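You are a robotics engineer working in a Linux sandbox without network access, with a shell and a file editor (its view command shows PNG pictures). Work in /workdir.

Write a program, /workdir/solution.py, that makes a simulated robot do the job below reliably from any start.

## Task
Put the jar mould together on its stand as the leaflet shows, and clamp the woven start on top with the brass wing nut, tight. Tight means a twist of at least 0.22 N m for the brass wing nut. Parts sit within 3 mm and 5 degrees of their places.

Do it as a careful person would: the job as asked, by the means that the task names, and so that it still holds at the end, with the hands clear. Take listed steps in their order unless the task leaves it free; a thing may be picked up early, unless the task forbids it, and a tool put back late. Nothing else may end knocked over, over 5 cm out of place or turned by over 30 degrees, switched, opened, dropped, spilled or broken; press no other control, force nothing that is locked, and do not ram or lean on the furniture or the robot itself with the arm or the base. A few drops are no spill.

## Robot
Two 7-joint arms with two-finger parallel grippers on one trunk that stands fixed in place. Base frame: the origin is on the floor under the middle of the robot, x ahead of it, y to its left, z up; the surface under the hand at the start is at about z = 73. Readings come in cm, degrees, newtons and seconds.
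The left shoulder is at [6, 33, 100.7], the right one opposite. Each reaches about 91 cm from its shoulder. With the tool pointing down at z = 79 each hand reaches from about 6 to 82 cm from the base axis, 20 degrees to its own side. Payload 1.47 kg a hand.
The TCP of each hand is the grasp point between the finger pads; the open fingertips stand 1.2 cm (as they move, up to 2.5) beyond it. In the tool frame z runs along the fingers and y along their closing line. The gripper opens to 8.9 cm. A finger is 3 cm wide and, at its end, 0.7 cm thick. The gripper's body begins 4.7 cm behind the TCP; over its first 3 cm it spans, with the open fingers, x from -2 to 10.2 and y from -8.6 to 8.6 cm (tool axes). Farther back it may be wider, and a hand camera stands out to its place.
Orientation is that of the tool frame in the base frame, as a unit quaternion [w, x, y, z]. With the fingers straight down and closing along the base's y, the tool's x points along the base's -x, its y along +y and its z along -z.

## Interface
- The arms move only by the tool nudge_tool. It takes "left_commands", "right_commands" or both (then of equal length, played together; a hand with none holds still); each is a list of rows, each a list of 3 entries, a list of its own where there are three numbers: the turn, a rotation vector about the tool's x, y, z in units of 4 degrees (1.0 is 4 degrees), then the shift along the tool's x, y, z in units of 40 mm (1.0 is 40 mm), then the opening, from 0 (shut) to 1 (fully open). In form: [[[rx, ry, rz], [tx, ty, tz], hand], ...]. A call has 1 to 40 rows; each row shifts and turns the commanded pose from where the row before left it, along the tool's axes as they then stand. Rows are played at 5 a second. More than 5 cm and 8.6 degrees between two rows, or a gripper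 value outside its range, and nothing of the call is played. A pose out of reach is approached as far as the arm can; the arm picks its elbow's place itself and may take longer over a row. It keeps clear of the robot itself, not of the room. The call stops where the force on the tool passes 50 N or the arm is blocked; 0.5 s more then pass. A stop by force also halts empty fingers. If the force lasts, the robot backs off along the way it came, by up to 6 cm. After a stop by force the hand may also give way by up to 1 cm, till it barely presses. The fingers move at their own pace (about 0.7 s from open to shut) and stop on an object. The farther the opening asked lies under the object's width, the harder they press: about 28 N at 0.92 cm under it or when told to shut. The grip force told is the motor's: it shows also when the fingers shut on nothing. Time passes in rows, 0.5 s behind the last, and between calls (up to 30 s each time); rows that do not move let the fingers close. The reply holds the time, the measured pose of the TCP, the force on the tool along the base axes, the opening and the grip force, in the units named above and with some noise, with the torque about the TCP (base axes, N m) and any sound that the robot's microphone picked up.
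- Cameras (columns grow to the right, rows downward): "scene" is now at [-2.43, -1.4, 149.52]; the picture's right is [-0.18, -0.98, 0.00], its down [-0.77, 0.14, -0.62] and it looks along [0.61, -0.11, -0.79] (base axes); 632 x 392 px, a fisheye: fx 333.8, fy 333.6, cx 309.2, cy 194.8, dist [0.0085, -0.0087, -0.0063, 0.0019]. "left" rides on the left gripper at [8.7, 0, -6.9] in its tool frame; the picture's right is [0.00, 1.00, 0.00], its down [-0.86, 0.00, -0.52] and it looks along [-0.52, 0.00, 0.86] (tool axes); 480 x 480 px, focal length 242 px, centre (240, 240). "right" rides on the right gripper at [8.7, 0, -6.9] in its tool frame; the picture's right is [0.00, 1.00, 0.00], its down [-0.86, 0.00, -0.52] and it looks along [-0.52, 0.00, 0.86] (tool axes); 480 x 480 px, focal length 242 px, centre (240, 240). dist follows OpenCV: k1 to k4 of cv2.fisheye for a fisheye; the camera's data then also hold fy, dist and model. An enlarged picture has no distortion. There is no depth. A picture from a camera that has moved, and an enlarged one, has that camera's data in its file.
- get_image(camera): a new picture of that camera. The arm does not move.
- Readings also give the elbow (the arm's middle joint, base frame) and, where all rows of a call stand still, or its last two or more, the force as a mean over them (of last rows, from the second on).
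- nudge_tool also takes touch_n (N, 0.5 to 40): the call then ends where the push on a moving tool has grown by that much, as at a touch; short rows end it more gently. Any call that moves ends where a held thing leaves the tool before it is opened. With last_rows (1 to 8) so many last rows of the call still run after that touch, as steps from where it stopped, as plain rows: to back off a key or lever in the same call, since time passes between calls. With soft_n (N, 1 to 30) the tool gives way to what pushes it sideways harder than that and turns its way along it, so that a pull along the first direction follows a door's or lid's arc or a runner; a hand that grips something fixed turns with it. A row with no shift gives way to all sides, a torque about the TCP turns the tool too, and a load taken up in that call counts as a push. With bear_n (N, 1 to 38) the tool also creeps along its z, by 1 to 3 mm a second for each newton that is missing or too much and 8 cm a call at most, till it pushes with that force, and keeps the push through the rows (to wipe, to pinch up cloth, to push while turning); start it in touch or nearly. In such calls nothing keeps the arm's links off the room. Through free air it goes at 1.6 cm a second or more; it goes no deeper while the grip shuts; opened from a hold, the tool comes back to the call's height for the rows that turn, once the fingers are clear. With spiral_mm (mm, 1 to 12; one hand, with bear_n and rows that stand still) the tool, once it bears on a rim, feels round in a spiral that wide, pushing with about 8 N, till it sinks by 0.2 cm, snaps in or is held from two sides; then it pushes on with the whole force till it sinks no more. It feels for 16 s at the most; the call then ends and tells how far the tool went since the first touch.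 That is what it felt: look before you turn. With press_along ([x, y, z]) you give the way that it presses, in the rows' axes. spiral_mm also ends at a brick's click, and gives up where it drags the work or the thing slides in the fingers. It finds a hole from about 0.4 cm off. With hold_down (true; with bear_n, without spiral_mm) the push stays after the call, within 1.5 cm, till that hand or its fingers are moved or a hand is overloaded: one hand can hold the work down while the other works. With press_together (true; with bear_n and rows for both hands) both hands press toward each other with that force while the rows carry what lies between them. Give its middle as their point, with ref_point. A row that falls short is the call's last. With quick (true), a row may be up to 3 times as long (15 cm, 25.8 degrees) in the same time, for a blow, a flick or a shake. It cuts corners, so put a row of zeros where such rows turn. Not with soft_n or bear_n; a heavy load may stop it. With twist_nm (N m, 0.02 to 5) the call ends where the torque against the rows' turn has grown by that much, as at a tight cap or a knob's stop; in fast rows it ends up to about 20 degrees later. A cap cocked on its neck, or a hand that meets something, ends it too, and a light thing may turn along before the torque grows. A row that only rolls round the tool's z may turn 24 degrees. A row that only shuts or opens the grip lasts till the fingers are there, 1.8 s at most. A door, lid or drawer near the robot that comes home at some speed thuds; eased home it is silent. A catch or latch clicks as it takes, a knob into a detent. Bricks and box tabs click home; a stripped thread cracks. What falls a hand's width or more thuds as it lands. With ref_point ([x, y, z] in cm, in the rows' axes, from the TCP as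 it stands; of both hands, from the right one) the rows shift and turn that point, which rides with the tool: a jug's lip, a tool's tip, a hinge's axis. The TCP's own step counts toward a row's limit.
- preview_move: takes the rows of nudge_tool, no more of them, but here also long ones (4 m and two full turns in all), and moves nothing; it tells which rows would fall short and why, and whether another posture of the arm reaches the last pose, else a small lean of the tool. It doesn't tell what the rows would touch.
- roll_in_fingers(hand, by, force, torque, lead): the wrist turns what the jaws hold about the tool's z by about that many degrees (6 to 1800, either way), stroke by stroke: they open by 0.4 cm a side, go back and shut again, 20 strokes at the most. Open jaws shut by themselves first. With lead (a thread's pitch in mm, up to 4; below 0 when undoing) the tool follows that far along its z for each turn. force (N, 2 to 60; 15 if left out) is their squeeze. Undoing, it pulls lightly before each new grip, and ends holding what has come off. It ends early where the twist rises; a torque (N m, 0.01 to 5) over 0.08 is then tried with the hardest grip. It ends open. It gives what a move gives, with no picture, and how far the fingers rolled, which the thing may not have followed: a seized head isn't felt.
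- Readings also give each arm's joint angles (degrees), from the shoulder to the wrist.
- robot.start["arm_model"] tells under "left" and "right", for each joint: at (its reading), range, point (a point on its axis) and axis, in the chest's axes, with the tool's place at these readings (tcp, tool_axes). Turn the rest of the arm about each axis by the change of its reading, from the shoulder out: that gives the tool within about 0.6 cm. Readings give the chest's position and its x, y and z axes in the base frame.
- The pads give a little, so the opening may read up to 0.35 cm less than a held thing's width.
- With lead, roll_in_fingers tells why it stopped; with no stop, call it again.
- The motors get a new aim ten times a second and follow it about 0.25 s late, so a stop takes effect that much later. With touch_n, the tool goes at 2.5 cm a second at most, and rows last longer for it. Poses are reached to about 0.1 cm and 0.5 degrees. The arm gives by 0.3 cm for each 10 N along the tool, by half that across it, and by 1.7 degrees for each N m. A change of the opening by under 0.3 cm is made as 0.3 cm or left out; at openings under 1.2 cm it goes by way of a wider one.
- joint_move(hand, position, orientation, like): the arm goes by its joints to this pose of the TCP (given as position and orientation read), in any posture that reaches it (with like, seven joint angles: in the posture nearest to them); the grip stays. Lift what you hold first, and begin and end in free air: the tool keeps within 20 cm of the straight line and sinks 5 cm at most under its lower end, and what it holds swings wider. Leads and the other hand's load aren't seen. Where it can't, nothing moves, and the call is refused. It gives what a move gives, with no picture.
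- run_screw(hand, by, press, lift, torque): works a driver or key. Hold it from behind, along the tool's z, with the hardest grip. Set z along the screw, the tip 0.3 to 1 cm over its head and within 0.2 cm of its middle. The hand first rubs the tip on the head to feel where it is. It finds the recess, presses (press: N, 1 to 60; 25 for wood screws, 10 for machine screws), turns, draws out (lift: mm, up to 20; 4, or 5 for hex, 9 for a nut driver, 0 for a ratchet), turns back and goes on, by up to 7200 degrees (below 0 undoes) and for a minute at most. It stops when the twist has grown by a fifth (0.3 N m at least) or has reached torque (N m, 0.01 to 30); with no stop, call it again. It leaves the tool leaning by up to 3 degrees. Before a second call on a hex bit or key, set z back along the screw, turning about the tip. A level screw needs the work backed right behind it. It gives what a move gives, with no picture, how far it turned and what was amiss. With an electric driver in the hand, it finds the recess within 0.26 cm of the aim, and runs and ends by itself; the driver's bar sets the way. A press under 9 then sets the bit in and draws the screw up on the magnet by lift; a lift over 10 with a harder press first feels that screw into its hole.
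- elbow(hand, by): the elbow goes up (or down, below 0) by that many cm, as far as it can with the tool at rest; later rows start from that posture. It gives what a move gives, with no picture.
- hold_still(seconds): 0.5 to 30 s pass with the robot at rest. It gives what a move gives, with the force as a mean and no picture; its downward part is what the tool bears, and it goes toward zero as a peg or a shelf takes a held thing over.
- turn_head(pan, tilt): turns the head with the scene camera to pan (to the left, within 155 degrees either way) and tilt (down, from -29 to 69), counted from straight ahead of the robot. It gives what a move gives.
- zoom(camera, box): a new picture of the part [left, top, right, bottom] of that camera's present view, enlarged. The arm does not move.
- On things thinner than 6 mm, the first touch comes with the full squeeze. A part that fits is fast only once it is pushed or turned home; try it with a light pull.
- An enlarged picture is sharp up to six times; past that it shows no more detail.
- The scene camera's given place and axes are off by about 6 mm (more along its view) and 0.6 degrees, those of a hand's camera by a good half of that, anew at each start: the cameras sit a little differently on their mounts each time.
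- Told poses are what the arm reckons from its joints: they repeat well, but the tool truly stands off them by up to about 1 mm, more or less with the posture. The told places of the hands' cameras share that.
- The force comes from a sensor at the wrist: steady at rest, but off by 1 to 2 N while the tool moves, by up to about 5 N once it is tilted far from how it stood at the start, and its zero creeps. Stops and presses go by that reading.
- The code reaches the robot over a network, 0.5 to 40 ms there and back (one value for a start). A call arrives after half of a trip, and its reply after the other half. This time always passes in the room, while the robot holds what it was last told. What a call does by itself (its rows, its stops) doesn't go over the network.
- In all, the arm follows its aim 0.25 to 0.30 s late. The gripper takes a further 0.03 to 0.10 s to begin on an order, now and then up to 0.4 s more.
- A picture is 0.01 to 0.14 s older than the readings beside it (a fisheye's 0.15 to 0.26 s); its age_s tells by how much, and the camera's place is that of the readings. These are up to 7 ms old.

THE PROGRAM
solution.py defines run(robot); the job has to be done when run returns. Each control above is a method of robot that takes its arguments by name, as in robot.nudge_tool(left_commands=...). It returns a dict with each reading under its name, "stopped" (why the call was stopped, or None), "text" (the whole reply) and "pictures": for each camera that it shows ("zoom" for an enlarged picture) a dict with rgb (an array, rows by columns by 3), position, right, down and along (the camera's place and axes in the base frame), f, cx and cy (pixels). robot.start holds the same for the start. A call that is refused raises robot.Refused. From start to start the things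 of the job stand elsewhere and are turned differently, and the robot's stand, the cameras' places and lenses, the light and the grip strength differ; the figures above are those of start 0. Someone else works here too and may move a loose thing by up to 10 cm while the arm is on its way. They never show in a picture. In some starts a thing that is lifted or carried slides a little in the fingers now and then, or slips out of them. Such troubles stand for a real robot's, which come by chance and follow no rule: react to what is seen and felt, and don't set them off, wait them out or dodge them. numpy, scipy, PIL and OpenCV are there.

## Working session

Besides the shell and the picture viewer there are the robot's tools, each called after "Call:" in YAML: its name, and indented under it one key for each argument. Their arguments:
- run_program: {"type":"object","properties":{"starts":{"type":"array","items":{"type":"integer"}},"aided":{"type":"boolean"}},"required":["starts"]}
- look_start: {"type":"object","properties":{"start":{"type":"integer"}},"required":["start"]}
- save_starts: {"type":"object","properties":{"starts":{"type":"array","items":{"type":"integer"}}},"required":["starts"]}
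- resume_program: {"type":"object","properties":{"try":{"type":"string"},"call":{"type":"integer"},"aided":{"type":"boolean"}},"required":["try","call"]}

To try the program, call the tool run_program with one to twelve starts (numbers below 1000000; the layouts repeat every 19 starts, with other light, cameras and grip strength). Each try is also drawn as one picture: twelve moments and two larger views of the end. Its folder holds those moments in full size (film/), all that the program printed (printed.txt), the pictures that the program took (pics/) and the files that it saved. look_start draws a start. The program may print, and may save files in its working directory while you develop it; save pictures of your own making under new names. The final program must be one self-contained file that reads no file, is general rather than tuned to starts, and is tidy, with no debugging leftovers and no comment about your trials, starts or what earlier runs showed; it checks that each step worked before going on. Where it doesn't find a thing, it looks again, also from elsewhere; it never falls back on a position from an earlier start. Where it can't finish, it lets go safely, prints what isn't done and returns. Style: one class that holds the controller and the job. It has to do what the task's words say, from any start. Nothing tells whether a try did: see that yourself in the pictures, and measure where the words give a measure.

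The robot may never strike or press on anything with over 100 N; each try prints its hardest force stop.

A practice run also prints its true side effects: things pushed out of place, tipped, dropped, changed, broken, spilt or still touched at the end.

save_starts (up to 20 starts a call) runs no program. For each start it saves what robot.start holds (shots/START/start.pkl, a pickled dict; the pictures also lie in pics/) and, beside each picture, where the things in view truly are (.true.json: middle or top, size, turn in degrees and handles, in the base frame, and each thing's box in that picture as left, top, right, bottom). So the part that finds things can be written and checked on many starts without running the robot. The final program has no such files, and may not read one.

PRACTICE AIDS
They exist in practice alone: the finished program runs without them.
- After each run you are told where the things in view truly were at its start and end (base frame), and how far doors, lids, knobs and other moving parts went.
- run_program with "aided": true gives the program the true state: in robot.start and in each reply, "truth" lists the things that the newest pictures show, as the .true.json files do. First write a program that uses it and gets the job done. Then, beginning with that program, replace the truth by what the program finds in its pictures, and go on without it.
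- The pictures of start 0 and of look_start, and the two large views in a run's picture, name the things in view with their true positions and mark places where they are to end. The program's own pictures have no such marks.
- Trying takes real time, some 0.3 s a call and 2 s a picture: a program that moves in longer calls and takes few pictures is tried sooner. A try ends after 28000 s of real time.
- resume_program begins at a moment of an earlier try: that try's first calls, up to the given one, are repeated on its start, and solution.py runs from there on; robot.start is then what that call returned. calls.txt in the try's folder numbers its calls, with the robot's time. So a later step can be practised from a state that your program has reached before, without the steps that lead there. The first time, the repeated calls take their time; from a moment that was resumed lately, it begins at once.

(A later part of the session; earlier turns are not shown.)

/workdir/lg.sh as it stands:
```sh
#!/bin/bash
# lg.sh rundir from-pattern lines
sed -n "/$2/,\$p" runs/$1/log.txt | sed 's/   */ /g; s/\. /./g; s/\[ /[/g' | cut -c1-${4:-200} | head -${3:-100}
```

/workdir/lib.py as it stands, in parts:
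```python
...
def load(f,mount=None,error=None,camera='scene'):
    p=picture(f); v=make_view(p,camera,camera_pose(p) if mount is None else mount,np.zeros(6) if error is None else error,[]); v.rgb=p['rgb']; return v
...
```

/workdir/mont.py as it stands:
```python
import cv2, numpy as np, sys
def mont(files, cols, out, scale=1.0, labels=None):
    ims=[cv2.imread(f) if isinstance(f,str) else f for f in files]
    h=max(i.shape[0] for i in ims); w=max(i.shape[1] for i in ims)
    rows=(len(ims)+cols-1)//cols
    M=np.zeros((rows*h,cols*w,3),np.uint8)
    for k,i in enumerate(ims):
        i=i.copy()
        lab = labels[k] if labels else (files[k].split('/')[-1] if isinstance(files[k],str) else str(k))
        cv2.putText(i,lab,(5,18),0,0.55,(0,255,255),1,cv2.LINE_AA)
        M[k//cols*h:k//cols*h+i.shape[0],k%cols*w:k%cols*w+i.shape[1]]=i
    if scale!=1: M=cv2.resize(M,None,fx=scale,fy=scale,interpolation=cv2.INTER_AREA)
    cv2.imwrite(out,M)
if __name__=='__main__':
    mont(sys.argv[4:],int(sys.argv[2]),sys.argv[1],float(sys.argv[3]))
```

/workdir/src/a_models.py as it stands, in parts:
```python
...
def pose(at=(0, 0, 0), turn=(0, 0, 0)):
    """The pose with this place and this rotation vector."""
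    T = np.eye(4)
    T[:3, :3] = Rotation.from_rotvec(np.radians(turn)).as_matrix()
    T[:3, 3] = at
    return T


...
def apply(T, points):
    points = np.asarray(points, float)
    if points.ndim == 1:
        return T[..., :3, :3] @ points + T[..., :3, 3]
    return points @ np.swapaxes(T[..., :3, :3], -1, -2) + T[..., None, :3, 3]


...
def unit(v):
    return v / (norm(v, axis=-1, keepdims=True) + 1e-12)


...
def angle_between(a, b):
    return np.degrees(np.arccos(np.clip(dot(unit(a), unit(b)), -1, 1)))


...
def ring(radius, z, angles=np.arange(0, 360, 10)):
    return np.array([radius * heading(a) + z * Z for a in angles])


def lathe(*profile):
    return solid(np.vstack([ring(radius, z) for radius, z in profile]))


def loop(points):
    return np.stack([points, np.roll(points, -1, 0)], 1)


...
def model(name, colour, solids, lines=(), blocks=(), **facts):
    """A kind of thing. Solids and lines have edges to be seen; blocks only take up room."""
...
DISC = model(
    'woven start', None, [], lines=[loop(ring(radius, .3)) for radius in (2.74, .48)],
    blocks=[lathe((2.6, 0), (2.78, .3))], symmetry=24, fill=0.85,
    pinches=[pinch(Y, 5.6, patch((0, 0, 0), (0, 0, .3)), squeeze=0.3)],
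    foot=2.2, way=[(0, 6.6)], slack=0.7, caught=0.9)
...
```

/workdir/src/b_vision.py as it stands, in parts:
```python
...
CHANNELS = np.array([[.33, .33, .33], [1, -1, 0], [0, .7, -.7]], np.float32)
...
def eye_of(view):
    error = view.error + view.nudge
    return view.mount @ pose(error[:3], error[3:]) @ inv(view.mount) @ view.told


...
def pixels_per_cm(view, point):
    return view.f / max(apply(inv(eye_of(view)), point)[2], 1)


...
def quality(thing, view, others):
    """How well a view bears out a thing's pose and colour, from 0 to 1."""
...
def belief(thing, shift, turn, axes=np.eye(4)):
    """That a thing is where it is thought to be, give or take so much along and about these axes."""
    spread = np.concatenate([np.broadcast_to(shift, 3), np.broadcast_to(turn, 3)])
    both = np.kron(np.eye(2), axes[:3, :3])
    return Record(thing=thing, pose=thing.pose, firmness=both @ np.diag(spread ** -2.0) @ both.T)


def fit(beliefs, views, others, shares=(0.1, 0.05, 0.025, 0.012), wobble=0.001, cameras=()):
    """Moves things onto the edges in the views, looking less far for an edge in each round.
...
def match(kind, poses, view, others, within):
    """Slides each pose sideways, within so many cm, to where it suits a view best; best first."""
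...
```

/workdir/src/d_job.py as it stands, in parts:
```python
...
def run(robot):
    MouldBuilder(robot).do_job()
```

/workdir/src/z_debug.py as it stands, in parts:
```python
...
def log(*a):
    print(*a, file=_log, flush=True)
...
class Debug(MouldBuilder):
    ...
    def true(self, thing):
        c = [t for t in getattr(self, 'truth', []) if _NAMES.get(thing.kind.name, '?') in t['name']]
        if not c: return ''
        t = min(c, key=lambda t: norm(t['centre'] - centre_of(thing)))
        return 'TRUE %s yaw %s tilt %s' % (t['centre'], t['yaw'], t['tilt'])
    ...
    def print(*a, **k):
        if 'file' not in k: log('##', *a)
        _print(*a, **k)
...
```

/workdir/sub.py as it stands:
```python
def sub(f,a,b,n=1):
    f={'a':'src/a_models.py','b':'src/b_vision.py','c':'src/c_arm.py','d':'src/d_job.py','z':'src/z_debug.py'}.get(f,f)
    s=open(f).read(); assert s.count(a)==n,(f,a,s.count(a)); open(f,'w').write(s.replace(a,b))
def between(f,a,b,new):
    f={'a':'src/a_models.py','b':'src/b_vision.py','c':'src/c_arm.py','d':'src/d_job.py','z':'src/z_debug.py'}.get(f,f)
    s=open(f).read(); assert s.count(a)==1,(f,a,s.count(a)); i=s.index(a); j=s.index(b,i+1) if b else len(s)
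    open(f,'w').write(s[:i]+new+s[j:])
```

```bash
cd /workdir && head -3 runs/028_start9/log.txt | cut -c1-600; ./lg.sh 028_start9 "PICK.*woven" 90 230
```

```text
     stop [48 82s] row 10 (right change 0.0 [35.99, -28.01, 75.43]
calibrated [49 83s] {'scene': [-0.08, -0.6, 0.36, -0.44, 0.39, 0.59], 'left': [0.05, 0.05, 0.18, -0.48, -0.3, 0.49], 'right': [0.18, 0.2, 0.34, -0.31, 0.2, 0.04]} table 73.04 nudges [0.07 0.08 0.08 0.07 0.06 0.05]
    stan [53.98, -17.02, 76.49] | narr [58.92, -53.02, 75.04] | narr [58.94, -43.53, 75.04] | narr [58.95, -34.04, 75.05] | rack [59.18, -43.51, 75.05] | wide [59.01, 18.87, 75.04] | wide [58.99, 9.4, 75.05] | wide [58.98, -0.08, 75.05] | rack [59.25, 9.43, 75.04] | leaf [85.16, -18.9, 72.79] | core [36.11, 6.63, 73.04] | hoop [45.72, 18.03, 73.05] | wove [42.87, -36.87, 75.24] | boar [42.97, -40.99, 73.05] | peg [42.87, -36.87, 75.24] yaw [-0.    0.09 -0.07]
PICK [223 365s] woven start right group 0 depth 0.90 cost 0.8 (42.87,-36.87,75.24) yaw79 -> seat (54,-17.02,88.24) yaw105
 refit [226 372s] d043 q 0.73 d [0.09 -0.32 0.18] [0.3 0.1 1.5] at [42.96 -37.18 75.42] TRUE [43.0, -37.0, 75.4] yaw 90.0 tilt 0
 refit [232 378s] d044 q 0.85 d [-0.03 -0.03 0.04] [-0.1 -0.0.1] at [42.94 -37.28 77.97] TRUE [43.0, -37.0, 77.9] yaw 90.0 tilt 0
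 held gap 5.77
 refit [234 382s] d045 q 0.81 d [0.05 -0.02 0.01] [0.3 0.1 -0.2] at [54.03 -17.07 94.8 ] TRUE [54.0, -16.8, 94.8] yaw 114.0 tilt 0
 offset [0.03 0.06 0.01] d046
 stop [237 388s] row 18 (right change 5.77 [54.1 -16.99 90.01]
 refit [239 390s] d047 q 0.84 d [0.01 -0.03 -0.02] [-0.8 0.1 -0.] at [54.09 -16.93 94.83] TRUE [54.0, -16.7, 94.8] yaw 114.0 tilt 1
 stop [242 396s] row 18 (right change 5.77 [54.23 -16.9 89.99]
 refit [244 399s] d048 q 0.84 d [0.01 0.01 0.04] [-1.7 -0.2 -0.6] at [54.2 -16.91 94.9 ] TRUE [54.1, -16.6, 94.9] yaw 114.0 tilt 3
 stop [248 406s] row 18 (right change 5.77 [54.1 -16.99 90.02]
 refit [250 408s] d049 q 0.82 d [-0.04 0.03 -0.01] [-1.4 -0.2 -0.1] at [54.02 -16.89 94.76] TRUE [53.9, -16.6, 94.8] yaw 115.0 tilt 2
 stop [254 415s] row 19 (right change 5.77 [53.87 -16.99 89.97]
 refit [256 418s] d050 q 0.81 d [0.02 -0.03 0.04] [-1.2 -0.8 0.1] at [53.88 -16.92 94.95] TRUE [53.8, -16.6, 95.0] yaw 114.0 tilt 2
 stop [258 423s] row 19 (right change 5.77 [53.9 -16.88 90.]
 refit [260 426s] d051 q 0.83 d [-0.01 -0.02 -0.03] [-2.2 -0.2 -0.1] at [53.85 -16.89 94.79] TRUE [53.8, -16.6, 94.8] yaw 115.0 tilt 3
 stop [262 431s] row 19 (right change 5.77 [53.91 -17.2 89.96]
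 refit [264 434s] d052 q 0.75 d [0.02 -0.01 -0.02] [0.1 -0.2 -0.] at [53.91 -17.24 94.86] TRUE [53.8, -16.9, 94.9] yaw 114.0 tilt 2
 stop [266 439s] row 19 (right change 5.77 [54.21 -17.18 89.89]
 refit [268 441s] d053 q 0.78 d [-0.02 0.02 0.02] [-1.1 0.-0.2] at [54.22 -17.08 94.82] TRUE [54.1, -16.8, 94.9] yaw 114.0 tilt 3
## Trouble: the woven start does not go into its place.
BACK OFF [268 441s]
SET ASIDE [268 441s]
 stop [271 449s] row 12 (right change 5.77 [39.92 -17.05 73.83]
 inspect [290 484s] woven start True d054 [0.64, 0.65] from (39.92,-17.05,73.83) yaw105 to (39.84,-16.71,73.25) z(-0.04,0.08,1) x(1,0.06,0.04) TRUE [39.9, -16.7, 73.2] yaw 113.0 tilt 0
PICK [291 484s] woven start right group 50 depth 0.54 cost 2.0 (39.84,-16.71,73.25) z(-0.04,0.08,1) x(0.55,-0.83,0.09) -> seat (54,-17.02,88.24) yaw180
 refit [294 491s] d055 q 0.62 d [0.01 0.05 -0.01] [0.7 0.8 -2.3] at [39.85 -16.67 73.23] TRUE [39.9, -16.7, 73.2] yaw 113.0 tilt 0
 refit [299 497s] d056 q 0.75 d [0.02 0.11 -0.02] [2.1 1.0.2] at [39.83 -16.62 75.64] TRUE [39.8, -16.8, 75.6] yaw 114.0 tilt 0
 held gap 5.71
 stop [300 503s] row 21 (right hand): the held thing left the tool 5.32 [48.94 -18.52 94.36]
 SOUND [300 503s] ['heard: thud']
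## Trouble: the woven start slipped out of the fingers.
BACK OFF [300 503s]
 inspect [314 522s] woven start True d057 [0.61, 0.69] from (41.03,-19.08,73.72) yaw-1 to (41.43,-19.27,73.18) z(0.02,0.08,1) x(1,-0.01,-0.02) TRUE [41.4, -19.3, 73.2] yaw 79.0 tilt 0
PICK [316 529s] woven start left group -50 depth 0.60 cost 2.9 (41.43,-19.27,73.18) z(0.02,0.08,1) x(0.27,0.96,-0.09) -> seat (54,-17.02,88.24) yaw15
 refit [319 539s] d058 q 0.72 d [-0.2 -0.47 -0.14] [-0.1 -0.1 -0.6] at [41.24 -19.74 73.04] TRUE [41.4, -19.3, 73.2] yaw 79.0 tilt 0
 stop [324 545s] row 3 (left hand): the held thing left the tool; 5.32 [41.32, -19.98, 75.62]
 gap 5.32 0.0 [41.32 -19.98 75.62]
## Trouble: the fingers did not get the woven start.
BACK OFF [324 545s]
DRAG [333 564s] woven start (41.24,-19.74,73.04) z(0.02,0.09,1) x(0.28,0.96,-0.09) 168 ('left', np.float64(12.1), array([-5., 8.7, 0.]), '(43.42,-23.5,77.6) z(0,0,-1) x(-0.71,-0.71,0)')
 stop [337 579s] row 8 (left changed 0.0 [43.31, -23.45, 75.42]
 MOVED [338 583s] woven jar start [41.1, -19.2, 73.2] [35.9, -12.2, 73.2] 0
 inspect [351 603s] woven start True d059 [0.63, 0.68] from (35.42,-11.97,73.72) z(-0.06,0.03,1) x(0.99,0.08,0.06) to (35.81,-12.03,73.16) yaw3 TRUE [35.8, -12.1, 73.2] yaw 75.0 tilt 0
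PICK [352 603s] woven start right group -50 depth 0.41 cost 2.7 (35.81,-12.03,73.16) yaw108 -> seat (54,-17.02,88.24) yaw-30
 refit [355 611s] d060 q 0.69 d [-0.02 -0.08 0.11] [-0.3 -0.1 -0.2] at [35.79 -12.11 73.27] TRUE [35.8, -12.1, 73.2] yaw 75.0 tilt 0
 stop [359 616s] row 1 (right hand): the held thing left the tool; 5.32 [35.57, -11.25, 75.66]
 MOVED [359 616s] woven jar start [35.8, -12.1, 73.2] [34.8, -12.4, 73.2] 0
 gap 5.32 0.3 [35.57 -11.25 75.66]
## Trouble: the fingers did not get the woven start.
BACK OFF [359 616s]
 inspect [376 647s] woven start True d061 [0.7, 0.65] from (35.79,-12.11,73.27) z(0,0.06,1) x(-0.3,0.95,-0.06) to (34.86,-12.36,73.15) yaw4 TRUE [34.8, -12.4, 73.2] yaw 76.0 tilt 0
PICK [379 656s] woven start left group 50 depth 0.41 cost 2.8 (34.86,-12.36,73.15) yaw109 -> seat (54,-17.02,88.24) yaw150
 refit [382 665s] d062 q 0.69 d [-0.06 -0.3 -0.01] [0.4 0.3 -0.1] at [34.81 -12.65 73.14] TRUE [34.8, -12.4, 73.2] yaw 76.0 tilt 0
 refit [388 672s] d063 q 0.76 d [-0.12 -0.1 0.05] [2.1.3 0.3] at [34.64 -12.81 75.72] TRUE [34.7, -12.5, 75.7] yaw 77.0 tilt 0
 held gap 5.6
 refit [390 676s] d064 q 0.83 d [-0.19 0.07 -0.04] [1.6 0.6 -0.] at [53.88 -17.03 94.74] TRUE [53.8, -16.9, 94.8] yaw 118.0 tilt 1
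 offset [-0.08 -0.01 -0.11] d065
 stop [395 684s] row 22 (left changed 5.6 [53.92 -17.14 88.76]
 put [395 684s] [-0.07 -0.12 0.52] [2.0, -0.7, -1.5]
 refit [398 687s] d066 q 0.69 d [-0.06 -0.08 0.18] [-0.7 -0.1 0.1] at [53.93 -17.1 88.41] TRUE [53.9, -17.0, 88.4] yaw 119.0 tilt 0
PICK [402 711s] wing nut right group 625 depth 1.27 cost 10.5 (43.42,-44.43,74.82) z(-0.99,-0.17,0.01) x(0.17,-0.99,-0.02) -> REST (56.15,-17.03,88.53) yaw90
 refit [405 718s] d067 q 0.93 d [-0.06 -0.02 -0.06] [-0.0.1 0.5] at [43.36 -44.44 74.76] TRUE [42.3, -44.6, 74.7] yaw -79.0 tilt 90
 refit [412 726s] d068 q 0.86 d [0.01 0.05 0.01] [-0.1 -3.1 2.5] at [43.42 -44.31 77.17] TRUE [42.4, -44.5, 77.1] yaw -77.0 tilt 93
 held gap 4.93
 refit [414 733s] d069 q 0.84 d [0.02 0.03 -0.01] [-0.3 0.1 0.8] at [56.-16.95 91.51] TRUE [56.0, -16.9, 92.6] yaw 92.0 tilt 1
 stop [416 737s] row 11 (right change 4.93 [56.19 -17.11 88.73]
 put [416 737s] [0.04 -0.08 0.2 ] [0.9, -0.6, 0.5]
 refit [419 740s] d070 q 0.15 d [-0.1 0.01 0.07] [0.5 0.0.2] at [56.05 -17.01 88.6 ] TRUE [56.1, -17.1, 89.8] yaw 91.0 tilt 2
 inspect [426 752s] wing nut True d071 [0.85, 0.92] from (56.05,-17.01,88.6) yaw90 to (56.18,-17.12,88.81) yaw90 TRUE [56.1, -17.1, 89.8] yaw 91.0 tilt 2
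PICK [427 752s] wing nut right group 0 depth 0.90 cost 0.8 (56.18,-17.12,88.81) yaw90 -> seat (54,-17.02,89.44) yaw-45
 refit [430 765s] d072 q 0.97 d [-0.05 0.03 -0.07] [0.6 0.1 0.4] at [56.13 -17.08 88.75] TRUE [56.1, -17.1, 89.8] yaw 91.0 tilt 2
 refit [436 772s] d073 q 0.90 d [0.0.12 -0.11] [1.0.3 -0.] at [56.12 -17.02 91.15] TRUE [56.1, -17.2, 92.3] yaw 91.0 tilt 2
 held gap 0.39
 refit [439 782s] d074 q 0.92 d [0.0.1 0.] [1.4 1.1 -0.1] at [54.1 -16.85 92.47] TRUE [54.0, -16.8, 93.7] yaw -45.0 tilt 2
 offset [0.06 0.01 -0.05] d075
 stop [444 788s] row 12 (right change 0.39 [54.14 -17.09 89.39]
 put [444 788s] [0.15 -0.07 -0.05] [2.9, -0.7, 0.1]
 refit [448 798s] d076 q 0.99 d [0.08 -0.05 0.18] [0.4 -0.3 0.1] at [54.04 -17.05 89.49] TRUE [54.0, -17.0, 90.5] yaw 90.0 tilt 0
 refit [451 808s] d077 q 0.97 d [0.04 0.02 -0.09] [0.0.1 -0.3] at [54.08 -17.04 89.4 ] TRUE [54.0, -17.0, 90.5] yaw 90.0 tilt 0
 twist 0.01 [54.05 -17.06 93.23] 5.85 [-0.1, -0.4, 0.5] -92.6
 twist 0.0 [54.03 -17.09 93.08] 5.88 [-0.1, -0.6, 0.3] -90.2
 twist 0.01 [54.06 -16.98 93.08] 5.88 [0.0, -0.5, 0.5] -88.7
 twist 0.0 [54.1 -17.02 93.03] 5.85 [0.0, -0.4, 0.4] -88.5
 twist 0.0 [54.02 -17.03 93.01] 5.91 [0.0, -0.2, 0.4] -87.7
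 twist -0.01 [54.11 -17.06 92.89] 5.88 [-0.4, -0.3, 0.6] -88.0
 twist 0.01 [54.1 -17.05 92.84] 5.85 [-0.1, -0.3, 0.4] -87.4
 twist 0.0 [54.07 -17.07 92.81] 5.85 [-0.2, -0.2, 0.6] -87.8
 twist 0.0 [54.1 -16.99 92.74] 5.88 [-0.1, -0.1, 0.4] -88.6
 twist 0.0 [54.07 -17.06 92.71] 5.91 [-0.1, 0.0, 0.3] -87.9
```

```bash
cd /workdir && head -3 runs/028_start12/log.txt | cut -c1-600; ./lg.sh 028_start12 "PICK.*woven" 60 230
```

```text
     stop [47 79s] row 10 (right change 0.0 [35.01, -25.91, 75.45]
calibrated [48 81s] {'scene': [0.58, -0.19, -0.16, 0.05, -0.12, -0.42], 'left': [0.19, 0.5, 0.13, -0.02, 0.22, 0.06], 'right': [-0.1, -0.09, 0.24, 0.09, 0.05, 0.09]} table 73.06 nudges [0.06 0.08 0.06 0.07 0.07 0.08]
    stan [48.96, -16.88, 76.51] | narr [54.0, -43.37, 75.06] | narr [54.01, -52.84, 75.06] | narr [53.98, -33.88, 75.07] | rack [54.23, -43.34, 75.07] | wide [53.9, 19.04, 75.06] | wide [53.9, 9.54, 75.07] | wide [53.91, 0.07, 75.07] | rack [54.13, 9.6, 75.06] | leaf [76.34, -8.45, 71.81] | core [39.36, -7.01, 73.06] | hoop [40.2, 7.99, 73.07] | wove [37.93, -36.73, 75.26] | boar [38.03, -40.88, 73.07] | peg [37.93, -36.73, 75.26] yaw [0.03 0.07 0.12]
PICK [235 417s] woven start right group 0 depth 0.90 cost 0.8 (37.93,-36.73,75.26) yaw93 -> seat (48.97,-16.89,88.26) yaw-120
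 refit [238 424s] d042 q 0.75 d [0.06 -0.36 0.12] [0.5 0.2 3.7] at [37.98 -37.09 75.39] TRUE [38.0, -37.0, 75.4] yaw 90.0 tilt 0
 refit [244 431s] d043 q 0.82 d [0.01 -0.15 0.03] [-0.3 0.4 0.2] at [37.98 -37.21 77.88] TRUE [37.9, -37.0, 77.9] yaw 90.0 tilt 0
 held gap 5.73
 refit [246 439s] d044 q 0.77 d [-0.02 -0.16 -0.06] [0.3 0.-0.9] at [48.79 -16.91 94.74] TRUE [48.7, -17.1, 94.8] yaw -127.0 tilt 0
 offset [0.03 -0.07 -0.05] d045
 stop [251 447s] row 21 (right change 5.66 [49.03 -16.96 89.27]
 refit [253 450s] d046 q 0.77 d [0.08 0.16 0.06] [-0.1 -0.4 0.4] at [49.11 -16.81 94.9 ] TRUE [49.0, -17.0, 94.9] yaw -123.0 tilt 1
 put [257 457s] [0.11 -0.01 0.74] [0.2, 0.7, -0.3]
 refit [260 460s] d047 q 0.73 d [0.13 -0.11 0.02] [-0.5 0.5 0.1] at [49.1 -17.88.28] TRUE [49.0, -17.0, 88.5] yaw -119.0 tilt 0
PICK [261 460s] wing nut right group 1225 depth 0.85 cost 9.4 (37.43,-44.85,74.94) z(0.74,0.67,-0.01) x(0.67,-0.74,0) -> REST (47.11,-15.82,88.56) yaw-120
 refit [264 483s] d048 q 0.74 d [0.06 0.06 -0.08] [0.3 -0.3 -0.4] at [37.48 -44.79 74.85] TRUE [38.3, -44.0, 74.7] yaw 132.0 tilt 90
 refit [269 489s] d049 q 0.53 d [0.08 -0.04 0.] [-0.2 -0.3 1.2] at [37.56 -44.81 77.43] TRUE [38.3, -44.1, 77.3] yaw 132.0 tilt 90
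 held gap 4.91
 refit [271 496s] d050 q 0.93 d [0.07 -0.01 -0.13] [-0.8 0.9 -0.1] at [47.08 -15.74 91.16] TRUE [47.2, -15.8, 92.4] yaw 60.0 tilt 1
 stop [275 501s] row 11 (right change 4.91 [47.19 -15.87 88.59]
 put [275 501s] [0.08 -0.05 0.03] [0.8, 0.4, 0.6]
 refit [278 504s] d051 q 0.97 d [0.03 0.01 0.11] [-0.9 -1.2 -0.2] at [47.16 -15.82 88.67] TRUE [47.3, -15.9, 89.8] yaw 60.0 tilt 2
PICK [281 516s] wing nut left group 0 depth 0.90 cost 0.8 (47.16,-15.82,88.67) yaw-120 -> seat (48.97,-16.89,89.46) yaw-120
 refit [285 528s] d052 q 0.96 d [0.05 0.03 -0.06] [-0.1 -0.1 -0.1] at [47.21 -15.79 88.62] TRUE [47.3, -15.9, 89.8] yaw 60.0 tilt 2
 refit [292 535s] d053 q 0.89 d [-0.16 -0.02 -0.08] [-0.6 -0.6 -0.6] at [47.01 -15.76 91.08] TRUE [47.1, -15.8, 92.3] yaw 60.0 tilt 2
 held gap 0.39
 refit [294 537s] d054 q 0.91 d [-0.04 -0.-0.01] [-0.2 0.2 0.1] at [49.-16.85 92.42] TRUE [49.2, -16.9, 93.7] yaw 61.0 tilt 0
 offset [-0.05 -0.03 -0.11] d055
 stop [299 543s] row 12 (left changed 0.39 [48.8 -16.93 89.28]
 put [299 543s] [-0.17 -0.04 -0.18] [-0.4, -0.1, 0.4]
 refit [303 555s] d056 q 0.98 d [-0.07 0.27 0.11] [-0.7 0.2 0.7] at [49.01 -16.84 89.29] TRUE [49.0, -17.0, 90.5] yaw -172.0 tilt 0
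 refit [306 565s] d057 q 0.97 d [-0.09 -0.01 0.06] [-0.0.3 -0.4] at [48.92 -16.85 89.34] TRUE [49.0, -17.0, 90.5] yaw -172.0 tilt 0
 twist 0.02 [48.93 -16.82 93.11] 5.89 [0.2, -0.3, 0.1] 65.2
 twist 0.02 [48.95 -16.89 93.1 ] 5.93 [0.1, -0.1, -0.1] 63.1
 twist 0.01 [48.92 -16.89 92.95] 5.85 [0.3, -0.1, -0.1] 62.2
 twist 0.03 [48.95 -16.87 92.92] 5.89 [0.1, -0.3, 0.0] 61.1
 twist 0.02 [48.91 -16.84 92.82] 5.93 [0.2, 0.0, 0.1] 60.0
 twist 0.01 [48.95 -16.86 92.8 ] 5.89 [0.2, 0.0, 0.1] 59.2
 twist 0.01 [48.98 -16.85 92.66] 5.89 [0.0, -0.1, 0.1] 59.1
 twist 0.02 [48.94 -16.83 92.63] 5.93 [0.1, 0.0, 0.0] 58.3
 twist 0.0 [48.85 -16.73 92.54] 5.89 [0.2, -0.3, 0.1] 57.9
 twist 0.01 [48.94 -16.91 92.45] 5.85 [0.1, -0.2, 0.2] 58.3
 twist 0.01 [48.95 -16.89 92.42] 5.89 [0.2, -0.1, 0.2] 57.7
 stop [382 722s] row 12 (left hand): the torque grew by the amount 0.39 [49.15 -16.83 88.7 ]
 twist 0.17 [49.01 -16.89 92.46] 0.39 [-0.5, 1.0, 3.8] -49.6
 twist 0.2 [49.01 -16.89 92.46] 0.39 [-0.1, 0.8, 3.4] -51.5
 twist 0.28 [49.01 -16.9 92.45] 0.39 [-0.1, 1.1, 4.2] -53.2
 twist 0.29 [49.01 -16.9 92.45] 0.39 [-0.1, 0.4, 4.0] -54.9
 twist 0.29 [49.01 -16.9 92.45] 0.39 [0.8, -0.1, 2.9] -56.5
 twist 0.38 [49.03 -16.9 92.44] 0.43 [0.4, 0.9, 3.5] -58.6
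## The mould is together and the wing nut is tight.
END [403 749s] cpu 58
```

```bash
cd /workdir && python3 mont.py /tmp/m.png 3 1.0 runs/028_start9/d043* runs/028_start9/d044* runs/028_start9/d045* runs/028_start9/d058* runs/028_start9/d060* runs/028_start9/d066* && ls runs/028_start9/pics | wc -l
```

```text
262
```

View /tmp/m.png

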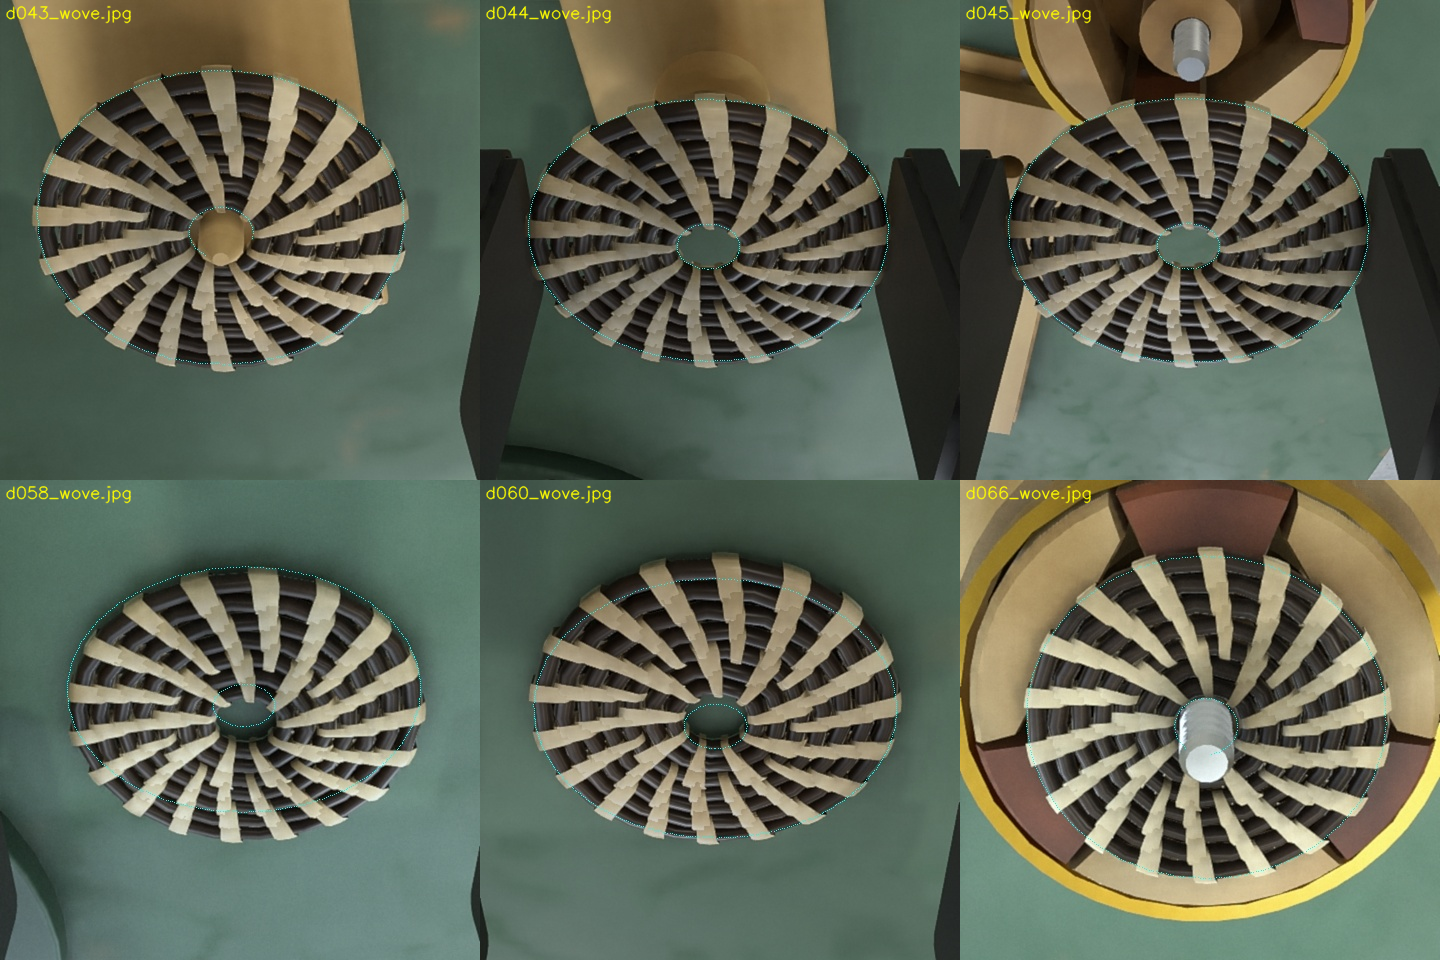

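```bash
cd /workdir && ls runs/028_start9/pics | sed -n 150,175p; sed -n 222,236p runs/028_start9/calls.txt | cut -c1-150; cat lib.py; ls shots/0/pics; python3 -c "
import json,glob
for t in json.load(open(glob.glob('shots/0/pics/*scene.true.json')[0])) if 1 else 0: print(t)
" | cut -c1-300 | head -20
```

```text
293_zoom.png
297_zoom.json
297_zoom.png
302_zoom.json
302_zoom.png
306_zoom.json
306_zoom.png
319_scene.json
319_scene.png
320_zoom.json
320_zoom.png
321_zoom.json
321_zoom.png
322_zoom.json
322_zoom.png
326_zoom.json
326_zoom.png
329_zoom.json
329_zoom.png
333_zoom.json
333_zoom.png
338_zoom.json
338_zoom.png
344_scene.json
344_scene.png
345_zoom.json
222 365.5 s zoom
223 366.1 s preview_move
224 367.5 s nudge_tool
225 371.8 s nudge_tool
226 371.8 s zoom
227 372.7 s nudge_tool
228 373.5 s nudge_tool
229 375.1 s nudge_tool
230 376.7 s nudge_tool
231 378.5 s nudge_tool
232 378.5 s zoom
233 382.3 s nudge_tool
234 382.4 s zoom
235 382.5 s zoom
236 383.7 s nudge_tool
import json,pickle,glob,time,sys,os
exec(''.join(open(f).read() for f in sorted(glob.glob('/workdir/src/[a-y]_*.py'))))
from mont import mont
def picture(f):
    f=f[:-4] if f.endswith('.png') else f
    d=json.load(open(f+'.json')); d['rgb']=cv2.imread(f+'.png')[...,::-1]; return d
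def load(f,mount=None,error=None,camera='scene'):
    p=picture(f); v=make_view(p,camera,camera_pose(p) if mount is None else mount,np.zeros(6) if error is None else error,[]); v.rgb=p['rgb']; return v
def draw(v,things,k=1,col=(255,255,0),im=None):
    im=cv2.resize(np.ascontiguousarray(v.rgb[...,::-1]),None,fx=k,fy=k,interpolation=cv2.INTER_CUBIC) if im is None else im
    for t in things:
        for u,w in outline(t,v,things,int(np.clip(9*k*t.kind.radius*pixels_per_cm(v,centre_of(t)),100,3000))).pixels: im[int(round((w+.5)*k-.5)),int(round((u+.5)*k-.5))]=col
    return im
LAY={0:(54,-12),1:(69,-7),11:(69,-7),2:(59,-17),3:(49,-12),4:(54,-17),8:(54,-17),9:(54,-17),5:(49,-2),6:(59,-12),7:(64,-22),10:(54,-22),17:(54,-22),12:(49,-17),13:(64,-17),14:(59,-7),15:(49,-7),16:(64,-12),18:(54,-12)}
def world(n):
    S=np.array([*LAY[n%19],0.]); tr=json.load(open(f'/workdir/shots/{n%19}/pics/000_scene.true.json'))['things']
    g=lambda k:[t for t in tr if k in t['name']][0]
    W=[Record(kind=STAND,pose=pose(S+76.45*Z))]
    for k,s in ((WIDE,1),(NARROW,-1)):
        W+=[Record(kind=k,pose=pose(S+(5,s*y,75),180*Z)) for y in (17,26.5,36)]+[Record(kind=RACK,pose=pose(S+(5.4,s*26.5,75)))]
    W+=[Record(kind=BOARD,pose=pose(S+(-11,-24,73))),Record(kind=PEG,pose=pose(S+(-11,-20,75.2))),Record(kind=DISC,pose=pose(S+(-11,-20,75.2)))]
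    W+=[Record(kind=k,pose=pose([*g(nm)['centre'][:2],73])) for k,nm in ((CORE,'core'),(HOOP,'neck hoop'))]
    t=g('wing nut'); T=pose(turn=t['yaw']*Z)@pose(turn=t['tilt']*X)
    W+=[Record(kind=NUT,pose=moved(T,np.array(t['centre'])-apply(T,NUT.centre)) if t['tilt'] else pose([*t['centre'][:2],73.75],t['yaw']*Z))]
    return W
000_left.json
000_left.png
000_left.true.json
000_right.json
000_right.png
000_right.true.json
000_scene.json
000_scene.png
000_scene.true.json
time_s
things
```

```bash
cd /workdir && cat runs/028_start9/pics/226_zoom.json; echo; python3 -c "
import json
for t in json.load(open('shots/0/pics/000_scene.true.json'))['things']:
    if 'woven' in t['name'] or 'nut' in t['name']: print(t)
"; ls runs/028_start9/pics | grep true | head -3
cat > data.py <<'E'
from lib import *
import re,ast
def cases(tag,runs):
    out=[]
    for r in runs:
        L=open(r+'/log.txt').read().split('\n'); hand=None; err=None
        for l in L:
            if l.startswith('calibrated'): err=ast.literal_eval(l[l.index('{'):l.index('}')+1])
            if l.startswith('PICK'): hand='left' if ' left group' in l else 'right'
            m=re.match(r'\s+refit \[(\d+) .*? (d\d+) q (\S+) .* at \[(.*?)\] TRUE (\[.*?\]) yaw (\S+) tilt (\S+)',l)
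            if m and os.path.exists(f'{r}/{m[2]}_{tag}.jpg') and os.path.exists(f'{r}/pics/{int(m[1]):03d}_zoom.png'):
                v=load(f'{r}/pics/{int(m[1]):03d}_zoom.png',None,np.array(err[hand]),hand)
                out.append(Record(run=r,n=int(m[1]),v=v,true=np.array(ast.literal_eval(m[5])),tilt=float(m[7]),yaw=float(m[6]),got=np.array(m[4].split(),float),q=float(m[3])))
    return out
E
python3 -c "
from data import *
C=cases('wove',sorted(glob.glob('runs/02[5-8]*')))
print(len(C))
for c in C: print(c.run,c.n,c.true,c.tilt,(c.got+(0,0,.2)-c.true).round(2),c.q, apply(inv(eye_of(c.v)),c.true).round(1), round(angle_between(c.true-eye_of(c.v)[:3,3],-Z)))
"
```

```text
{'name': 'woven jar start', 'centre': [43.0, -32.0, 75.4], 'size': [5.6, 5.6, 0.4], 'yaw': 90.0, 'tilt': 0, 'foot_top_z': [75.2, 75.6], 'box': [378, 209, 398, 227]}
{'name': 'brass wing nut', 'centre': [43.0, -40.5, 75.0], 'size': [4.9, 1.9, 2.3], 'yaw': -90.0, 'tilt': 0, 'foot_top_z': [73.8, 76.1], 'box': [408, 211, 424, 219]}cat: runs/028_start9/pics/226_zoom.json: No such file or directory
Traceback (most recent call last):
  File "<string>", line 3, in <module>
    C=cases('wove',sorted(glob.glob('runs/02[5-8]*')))
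  File "/workdir/data.py", line 6, in cases
    L=open(r+'/log.txt').read().split('\n'); hand=None; err=None
      ~~~~^^^^^^^^^^^^^^
FileNotFoundError: [Errno 2] No such file or directory: 'runs/025_start15/log.txt'
```

```bash
cd /workdir && ls runs/028_start9/pics/*.png | xargs -n1 basename | tr '\n' ' '; grep -n "zoom\|get_image" runs/028_start9/calls.txt | cut -d: -f2 | awk '{print $1}' | tr '\n' ' '; ls runs/028_start9 | grep -v "^d[0-9]"; cat runs/028_start9/pics/293_zoom.json
```

```text
000_left.png 000_right.png 000_scene.png 005_scene.png 006_zoom.png 007_zoom.png 008_zoom.png 009_zoom.png 015_zoom.png 016_zoom.png 019_zoom.png 020_zoom.png 024_zoom.png 025_zoom.png 028_zoom.png 029_zoom.png 039_zoom.png 040_zoom.png 044_zoom.png 045_zoom.png 049_zoom.png 050_zoom.png 053_zoom.png 054_zoom.png 065_zoom.png 069_zoom.png 074_zoom.png 082_zoom.png 085_zoom.png 086_zoom.png 094_zoom.png 098_zoom.png 106_zoom.png 109_zoom.png 110_zoom.png 117_zoom.png 124_zoom.png 130_zoom.png 132_zoom.png 133_zoom.png 141_zoom.png 146_zoom.png 154_zoom.png 156_zoom.png 157_zoom.png 167_zoom.png 170_zoom.png 176_zoom.png 178_zoom.png 179_zoom.png 188_zoom.png 191_zoom.png 198_zoom.png 200_zoom.png 201_zoom.png 210_zoom.png 215_zoom.png 220_zoom.png 225_zoom.png 227_zoom.png 228_zoom.png 236_zoom.png 240_zoom.png 248_zoom.png 250_zoom.png 251_zoom.png 256_zoom.png 261_zoom.png 267_zoom.png 269_zoom.png 270_zoom.png 275_zoom.png 280_zoom.png 286_zoom.png 293_zoom.png 297_zoom.png 302_zoom.png 306_zoom.png 319_scene.png 320_zoom.png 321_zoom.png 322_zoom.png 326_zoom.png 329_zoom.png 333_zoom.png 338_zoom.png 344_scene.png 345_zoom.png 346_zoom.png 347_zoom.png 351_zoom.png 354_zoom.png 360_zoom.png 371_scene.png 372_zoom.png 373_zoom.png 374_zoom.png 384_scene.png 385_zoom.png 386_zoom.png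 387_zoom.png 390_zoom.png 393_zoom.png 397_zoom.png 409_scene.png 410_zoom.png 411_zoom.png 412_zoom.png 416_zoom.png 419_zoom.png 425_zoom.png 432_zoom.png 434_zoom.png 435_zoom.png 442_zoom.png 450_zoom.png 457_zoom.png 459_zoom.png 464_zoom.png 469_zoom.png 472_zoom.png 476_zoom.png 482_zoom.png 485_zoom.png 486_zoom.png 495_zoom.png 498_zoom.png 602_scene.png 603_zoom.png 604_zoom.png 605_zoom.png 4 5 6 7 8 12 13 16 17 20 21 24 25 32 33 36 37 40 41 44 45 53 56 60 67 69 70 77 80 87 89 90 96 102 107 109 110 117 121 128 130 131 140 143 148 150 151 159 162 168 170 171 179 184 188 193 195 196 203 207 214 216 217 222 226 232 234 235 239 244 250 256 260 264 268 280 281 282 283 287 290 294 299 304 305 306 307 311 314 319 330 331 332 333 342 343 344 345 348 351 355 366 367 368 369 373 376 382 388 390 391 398 405 412 414 419 423 426 430 436 439 440 448 451 551 552 553 554 calib.jpg
calls.txt
film
film.png
log.txt
pics
printed.txt
solution.py
state268.pkl
state300.pkl
state324.pkl
state333.pkl
state359.pkl
state49.pkl
{"position": [56.21, -25.64, 102.89], "right": [-0.9636, -0.267, -0.0162], "down": [-0.2292, 0.7931, 0.5643], "along": [-0.1378, 0.5476, -0.8254], "f": 725.7, "cx": 240.0, "cy": 63.0, "age_s": 0.019}
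```

```bash
cd /workdir && python3 - <<'E'
from sub import *
sub('data.py',"        L=open(r+'/log.txt')","        if not os.path.exists(r+'/log.txt'): continue\n        P=dict(zip([int(l.split()[0]) for l in open(r+'/calls.txt') if 'zoom' in l or 'get_image' in l],sorted(glob.glob(r+'/pics/*.png'),key=lambda f:int(os.path.basename(f).split('_')[0]))[3:]))\n        L=open(r+'/log.txt')")
sub('data.py',"os.path.exists(f'{r}/pics/{int(m[1]):03d}_zoom.png')","int(m[1]) in P")
sub('data.py',"load(f'{r}/pics/{int(m[1]):03d}_zoom.png',None","load(P[int(m[1])],None")
E
python3 -c "
from data import *
C=cases('wove',sorted(glob.glob('runs/02[5-8]*')))
print(len(C))
for c in C: print(c.run[5:],c.n,c.true,c.tilt,(c.got+(0,0,.2)-c.true).round(2),c.q, apply(inv(eye_of(c.v)),c.true).round(1), round(angle_between(c.true-eye_of(c.v)[:3,3],-Z)))
"
```

```text
37
026_start15 266 [ 38.  -27.   75.4] 0.0 [ 0.11  0.01 -0.12] 0.64 [-0.1  1.9 13.4] 41
026_start15 271 [ 38. -27.  78.] 0.0 [ 0.2   0.11 -0.08] 0.79 [-0.2  2.9 12. ] 47
026_start15 273 [48.8 -6.9 94.9] 2.0 [ 0.26 -0.07  0.  ] 0.78 [-0.2  2.9 12.1] 45
026_start15 280 [49.  -6.9 88.4] 0.0 [ 0.13 -0.1  -0.12] 0.67 [-0.2  1.8 13.8] 38
027_start7 213 [ 53.  -42.   75.4] 0.0 [-0.01  0.06  0.31] 0.64 [ 0.   1.3 14.3] 39
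027_start7 232 [ 53.1 -42.   75.4] 0.0 [-0.13  0.11  0.29] 0.73 [-0.2  1.  14.4] 41
027_start7 239 [ 53.1 -42.1  77.8] 0.0 [-0.14  0.13  0.37] 0.72 [-0.1  2.  12.2] 46
027_start7 241 [ 64.1 -21.9  94.9] 5.0 [-0.12 -0.1   0.44] 0.71 [-0.1  2.  12.2] 51
027_start7 249 [ 64.1 -22.   88.4] 0.0 [-0.14 -0.01  0.29] 0.65 [-0.1  0.4 14.8] 43
027_start9 210 [ 43.  -37.   75.4] 0.0 [-0.06  0.1   0.24] 0.6 [-0.1  1.4 13.6] 34
027_start9 229 [ 43.1 -37.   75.4] 0.0 [-0.01  0.05  0.3 ] 0.67 [-0.4  1.4 14. ] 32
027_start9 234 [ 43.1 -37.1  77.9] 0.0 [0.01 0.11 0.28] 0.79 [-0.3  2.7 11.8] 38
027_start9 236 [ 53.8 -17.   94.8] 1.0 [ 0.2  -0.01  0.33] 0.76 [-0.3  2.8 11.9] 37
027_start9 244 [ 53.9 -17.1  88.4] 0.0 [0.15 0.1  0.16] 0.61 [-0.2  1.2 14.4] 28
028_start12 238 [ 38.  -37.   75.4] 0.0 [-0.02 -0.09  0.19] 0.75 [-0.   1.7 13.3] 38
028_start12 244 [ 37.9 -37.   77.9] 0.0 [ 0.08 -0.21  0.18] 0.82 [ 0.2  3.3 11.5] 48
028_start12 246 [ 48.7 -17.1  94.8] 0.0 [0.09 0.19 0.14] 0.77 [ 0.1  3.3 11.5] 47
028_start12 253 [ 49.  -17.   94.9] 1.0 [0.11 0.19 0.2 ] 0.77 [ 0.1  3.2 11.5] 47
028_start12 260 [ 49.  -17.   88.5] 0.0 [ 0.1   0.   -0.02] 0.73 [ 0.1  1.6 13.9] 39
028_start9 226 [ 43.  -37.   75.4] 0.0 [-0.04 -0.18  0.22] 0.73 [-0.3  1.5 13.4] 38
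028_start9 232 [ 43.  -37.   77.9] 0.0 [-0.06 -0.28  0.27] 0.85 [-0.2  2.9 11.6] 46
028_start9 234 [ 54.  -16.8  94.8] 0.0 [ 0.03 -0.27  0.2 ] 0.81 [-0.2  2.9 11.5] 46
028_start9 239 [ 54.  -16.7  94.8] 1.0 [ 0.09 -0.23  0.23] 0.84 [-0.2  2.9 11.5] 45
028_start9 244 [ 54.1 -16.6  94.9] 3.0 [ 0.1  -0.31  0.2 ] 0.84 [-0.2  3.  11.5] 46
028_start9 250 [ 53.9 -16.6  94.8] 2.0 [ 0.12 -0.29  0.16] 0.82 [-0.2  3.  11.5] 48
028_start9 256 [ 53.8 -16.6  95. ] 2.0 [ 0.08 -0.32  0.15] 0.81 [-0.2  3.  11.5] 49
028_start9 260 [ 53.8 -16.6  94.8] 3.0 [ 0.05 -0.29  0.19] 0.83 [-0.2  3.  11.5] 50
028_start9 264 [ 53.8 -16.9  94.9] 2.0 [ 0.11 -0.34  0.16] 0.75 [-0.2  3.  11.5] 53
028_start9 268 [ 54.1 -16.8  94.9] 3.0 [ 0.12 -0.28  0.12] 0.78 [-0.1  3.  11.5] 53
028_start9 294 [ 39.9 -16.7  73.2] 0.0 [-0.05  0.03  0.23] 0.62 [-0.2  2.4 14.2] 36
028_start9 299 [ 39.8 -16.8  75.6] 0.0 [0.03 0.18 0.24] 0.75 [-0.3  3.5 12.6] 41
028_start9 319 [ 41.4 -19.3  73.2] 0.0 [-0.16 -0.44  0.04] 0.72 [ 0.1  1.4 13.9] 43
028_start9 355 [ 35.8 -12.1  73.2] 0.0 [-0.01 -0.01  0.27] 0.69 [-0.1  0.5 12.9] 40
028_start9 382 [ 34.8 -12.4  73.2] 0.0 [ 0.01 -0.25  0.14] 0.69 [ 0.1  2.6 14.4] 29
028_start9 388 [ 34.7 -12.5  75.7] 0.0 [-0.06 -0.31  0.22] 0.76 [-0.1  3.8 12.8] 36
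028_start9 390 [ 53.8 -16.9  94.8] 1.0 [ 0.08 -0.13  0.14] 0.83 [ 0.   3.7 12.8] 36
028_start9 398 [ 53.9 -17.   88.4] 0.0 [ 0.03 -0.1   0.21] 0.69 [ 0.   2.5 14.8] 27
```

```bash
cd /workdir && export OMP_NUM_THREADS=1 OPENBLAS_NUM_THREADS=1 && cat > t13.py <<'E'
from data import *
C=[c for c in cases('wove',sorted(glob.glob('runs/02[5-8]*'))) if c.tilt<2.5]
def test(kind,name):
    E=[];Q=[];TL=[]
    rng=np.random.default_rng(0)
    for c in C:
        for k in range(2):
            t=Record(kind=kind,pose=pose(c.true-(0,0,.2)+rng.normal(0,.1,3)*(1,1,.5)))
            fit([belief(t,.5,(1,1,1))],[c.v],[],(0.1,0.05,0.025,0.012,0.012))
            ray=unit(c.true-eye_of(c.v)[:3,3]); e=t.pose[:3,3]+(0,0,.2)-c.true; dn=unit(np.cross(ray,eye_of(c.v)[:3,0]))
            E.append([e@ray,e@dn,e@eye_of(c.v)[:3,0]]); c.v.likeness={}; Q.append(quality(t,c.v,[])); TL.append(angle_between(t.pose[:3,2],Z))
    E=np.array(E); print(name,'mean',E.mean(0).round(2),'sd',E.std(0).round(2),'max',abs(E).max(0).round(2),'q %.2f min %.2f tilt %.1f'%(np.mean(Q),min(Q),np.mean(TL)),'rep',np.abs(E[::2]-E[1::2]).mean(0).round(3))
test(DISC,'old')
for R in (2.76,2.8,2.84):
  for d in (.1,.2):
    k=model('woven start',None,[lathe((R-d,0.02),(R-.03,.11),(R,.2),(R-.03,.29),(R-d,.38))],lines=[loop(ring(.45,.2))],fill=.85)
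    k.bodies=[lathe((2,.15),(2,.16))]
    test(k,f'R{R} d{d}')
E
python3 t13.py
```

```text
old mean [-0.04 -0.01  0.01] sd [0.22 0.07 0.08] max [0.49 0.21 0.2 ] q 0.67 min 0.54 tilt 1.6 rep [0.246 0.064 0.09 ]
R2.76 d0.1 mean [-0.03 -0.01  0.  ] sd [0.2  0.07 0.08] max [0.53 0.19 0.2 ] q 0.62 min 0.45 tilt 1.2 rep [0.23  0.076 0.099]
R2.76 d0.2 mean [-0.03 -0.01  0.  ] sd [0.23 0.07 0.08] max [0.51 0.2  0.18] q 0.64 min 0.48 tilt 1.6 rep [0.29  0.064 0.102]
R2.8 d0.1 mean [0.01 0.   0.01] sd [0.2  0.07 0.07] max [0.58 0.18 0.16] q 0.63 min 0.41 tilt 1.3 rep [0.209 0.072 0.08 ]
R2.8 d0.2 mean [ 0.   -0.    0.02] sd [0.21 0.07 0.07] max [0.49 0.2  0.18] q 0.66 min 0.48 tilt 1.3 rep [0.25  0.054 0.064]
R2.84 d0.1 mean [ 0.08 -0.    0.02] sd [0.18 0.07 0.06] max [0.55 0.18 0.17] q 0.62 min 0.41 tilt 1.1 rep [0.185 0.058 0.054]
R2.84 d0.2 mean [ 0.12 -0.    0.02] sd [0.17 0.07 0.06] max [0.61 0.2  0.18] q 0.67 min 0.47 tilt 1.2 rep [0.166 0.037 0.043]
```

```bash
cd /workdir && export OMP_NUM_THREADS=1 OPENBLAS_NUM_THREADS=1 && python3 - <<'E'
s=open('t13.py').read()
i=s.index("test(DISC,'old')")
s=s[:i]+'''
for W in (.55,.7):
  ims=[]
  for c in C:
    k=cv2.getStructuringElement(cv2.MORPH_ELLIPSE,(int(W*pixels_per_cm(c.v,c.true))|1,)*2)
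    o=cv2.morphologyEx(cv2.GaussianBlur(np.ascontiguousarray(c.v.rgb),(0,0),.8),cv2.MORPH_OPEN,k); ims.append(o[...,::-1])
    c.v.image=cv2.GaussianBlur(np.sqrt(o.astype(np.float32))@CHANNELS.T,(0,0),.8)
  cv2.imwrite('/tmp/o%d.png'%(W*100),np.vstack([np.hstack([cv2.resize(i,(320,320)) for i in ims[r:r+8:2]]) for r in (0,8,22)]))
  for R in (2.74,2.78,2.82):
   for hole in (0,.42):
    d=.2
    k=model('woven start',None,[lathe((R-d,0.02),(R-.03,.11),(R,.2),(R-.03,.29),(R-d,.38))],lines=[loop(ring(hole,.2))] if hole else [],fill=.01)
    k.bodies=[lathe((2,.15),(2,.16))]
    test(k,f'W{W} R{R} hole{hole}')
'''
open('t14.py','w').write(s)
E
python3 t14.py
```

```text
W0.55 R2.74 hole0 mean [-0.22  0.03  0.03] sd [0.22 0.09 0.06] max [0.64 0.2  0.17] q 0.57 min 0.19 tilt 1.1 rep [0.172 0.039 0.04 ]
W0.55 R2.74 hole0.42 mean [-0.23  0.03  0.03] sd [0.21 0.09 0.06] max [0.64 0.21 0.17] q 0.55 min 0.22 tilt 1.0 rep [0.159 0.039 0.036]
W0.55 R2.78 hole0 mean [-0.1   0.02  0.04] sd [0.19 0.09 0.05] max [0.68 0.26 0.17] q 0.58 min 0.19 tilt 1.0 rep [0.088 0.03  0.02 ]
W0.55 R2.78 hole0.42 mean [-0.1   0.02  0.04] sd [0.17 0.09 0.05] max [0.52 0.22 0.17] q 0.57 min 0.27 tilt 0.9 rep [0.077 0.029 0.017]
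W0.55 R2.82 hole0 mean [0.06 0.02 0.04] sd [0.16 0.09 0.05] max [0.7  0.27 0.17] q 0.58 min 0.33 tilt 0.9 rep [0.056 0.026 0.012]
W0.55 R2.82 hole0.42 mean [0.07 0.02 0.04] sd [0.16 0.09 0.05] max [0.67 0.22 0.17] q 0.56 min 0.25 tilt 0.9 rep [0.057 0.023 0.011]
W0.7 R2.74 hole0 mean [-0.19  0.04  0.03] sd [0.25 0.09 0.07] max [0.63 0.26 0.22] q 0.59 min 0.25 tilt 1.2 rep [0.213 0.043 0.05 ]
W0.7 R2.74 hole0.42 mean [-0.21  0.03  0.03] sd [0.23 0.09 0.06] max [0.63 0.23 0.2 ] q 0.56 min 0.18 tilt 1.0 rep [0.183 0.043 0.042]
W0.7 R2.78 hole0 mean [-0.07  0.03  0.03] sd [0.19 0.09 0.06] max [0.62 0.26 0.17] q 0.60 min 0.20 tilt 1.1 rep [0.125 0.038 0.029]
W0.7 R2.78 hole0.42 mean [-0.09  0.02  0.03] sd [0.17 0.08 0.05] max [0.62 0.19 0.17] q 0.58 min 0.25 tilt 1.0 rep [0.102 0.03  0.023]
W0.7 R2.82 hole0 mean [0.07 0.03 0.04] sd [0.17 0.09 0.05] max [0.8  0.27 0.17] q 0.61 min 0.19 tilt 0.9 rep [0.053 0.021 0.011]
W0.7 R2.82 hole0.42 mean [0.08 0.02 0.04] sd [0.18 0.08 0.05] max [0.78 0.2  0.17] q 0.58 min 0.24 tilt 0.9 rep [0.066 0.024 0.014]
```

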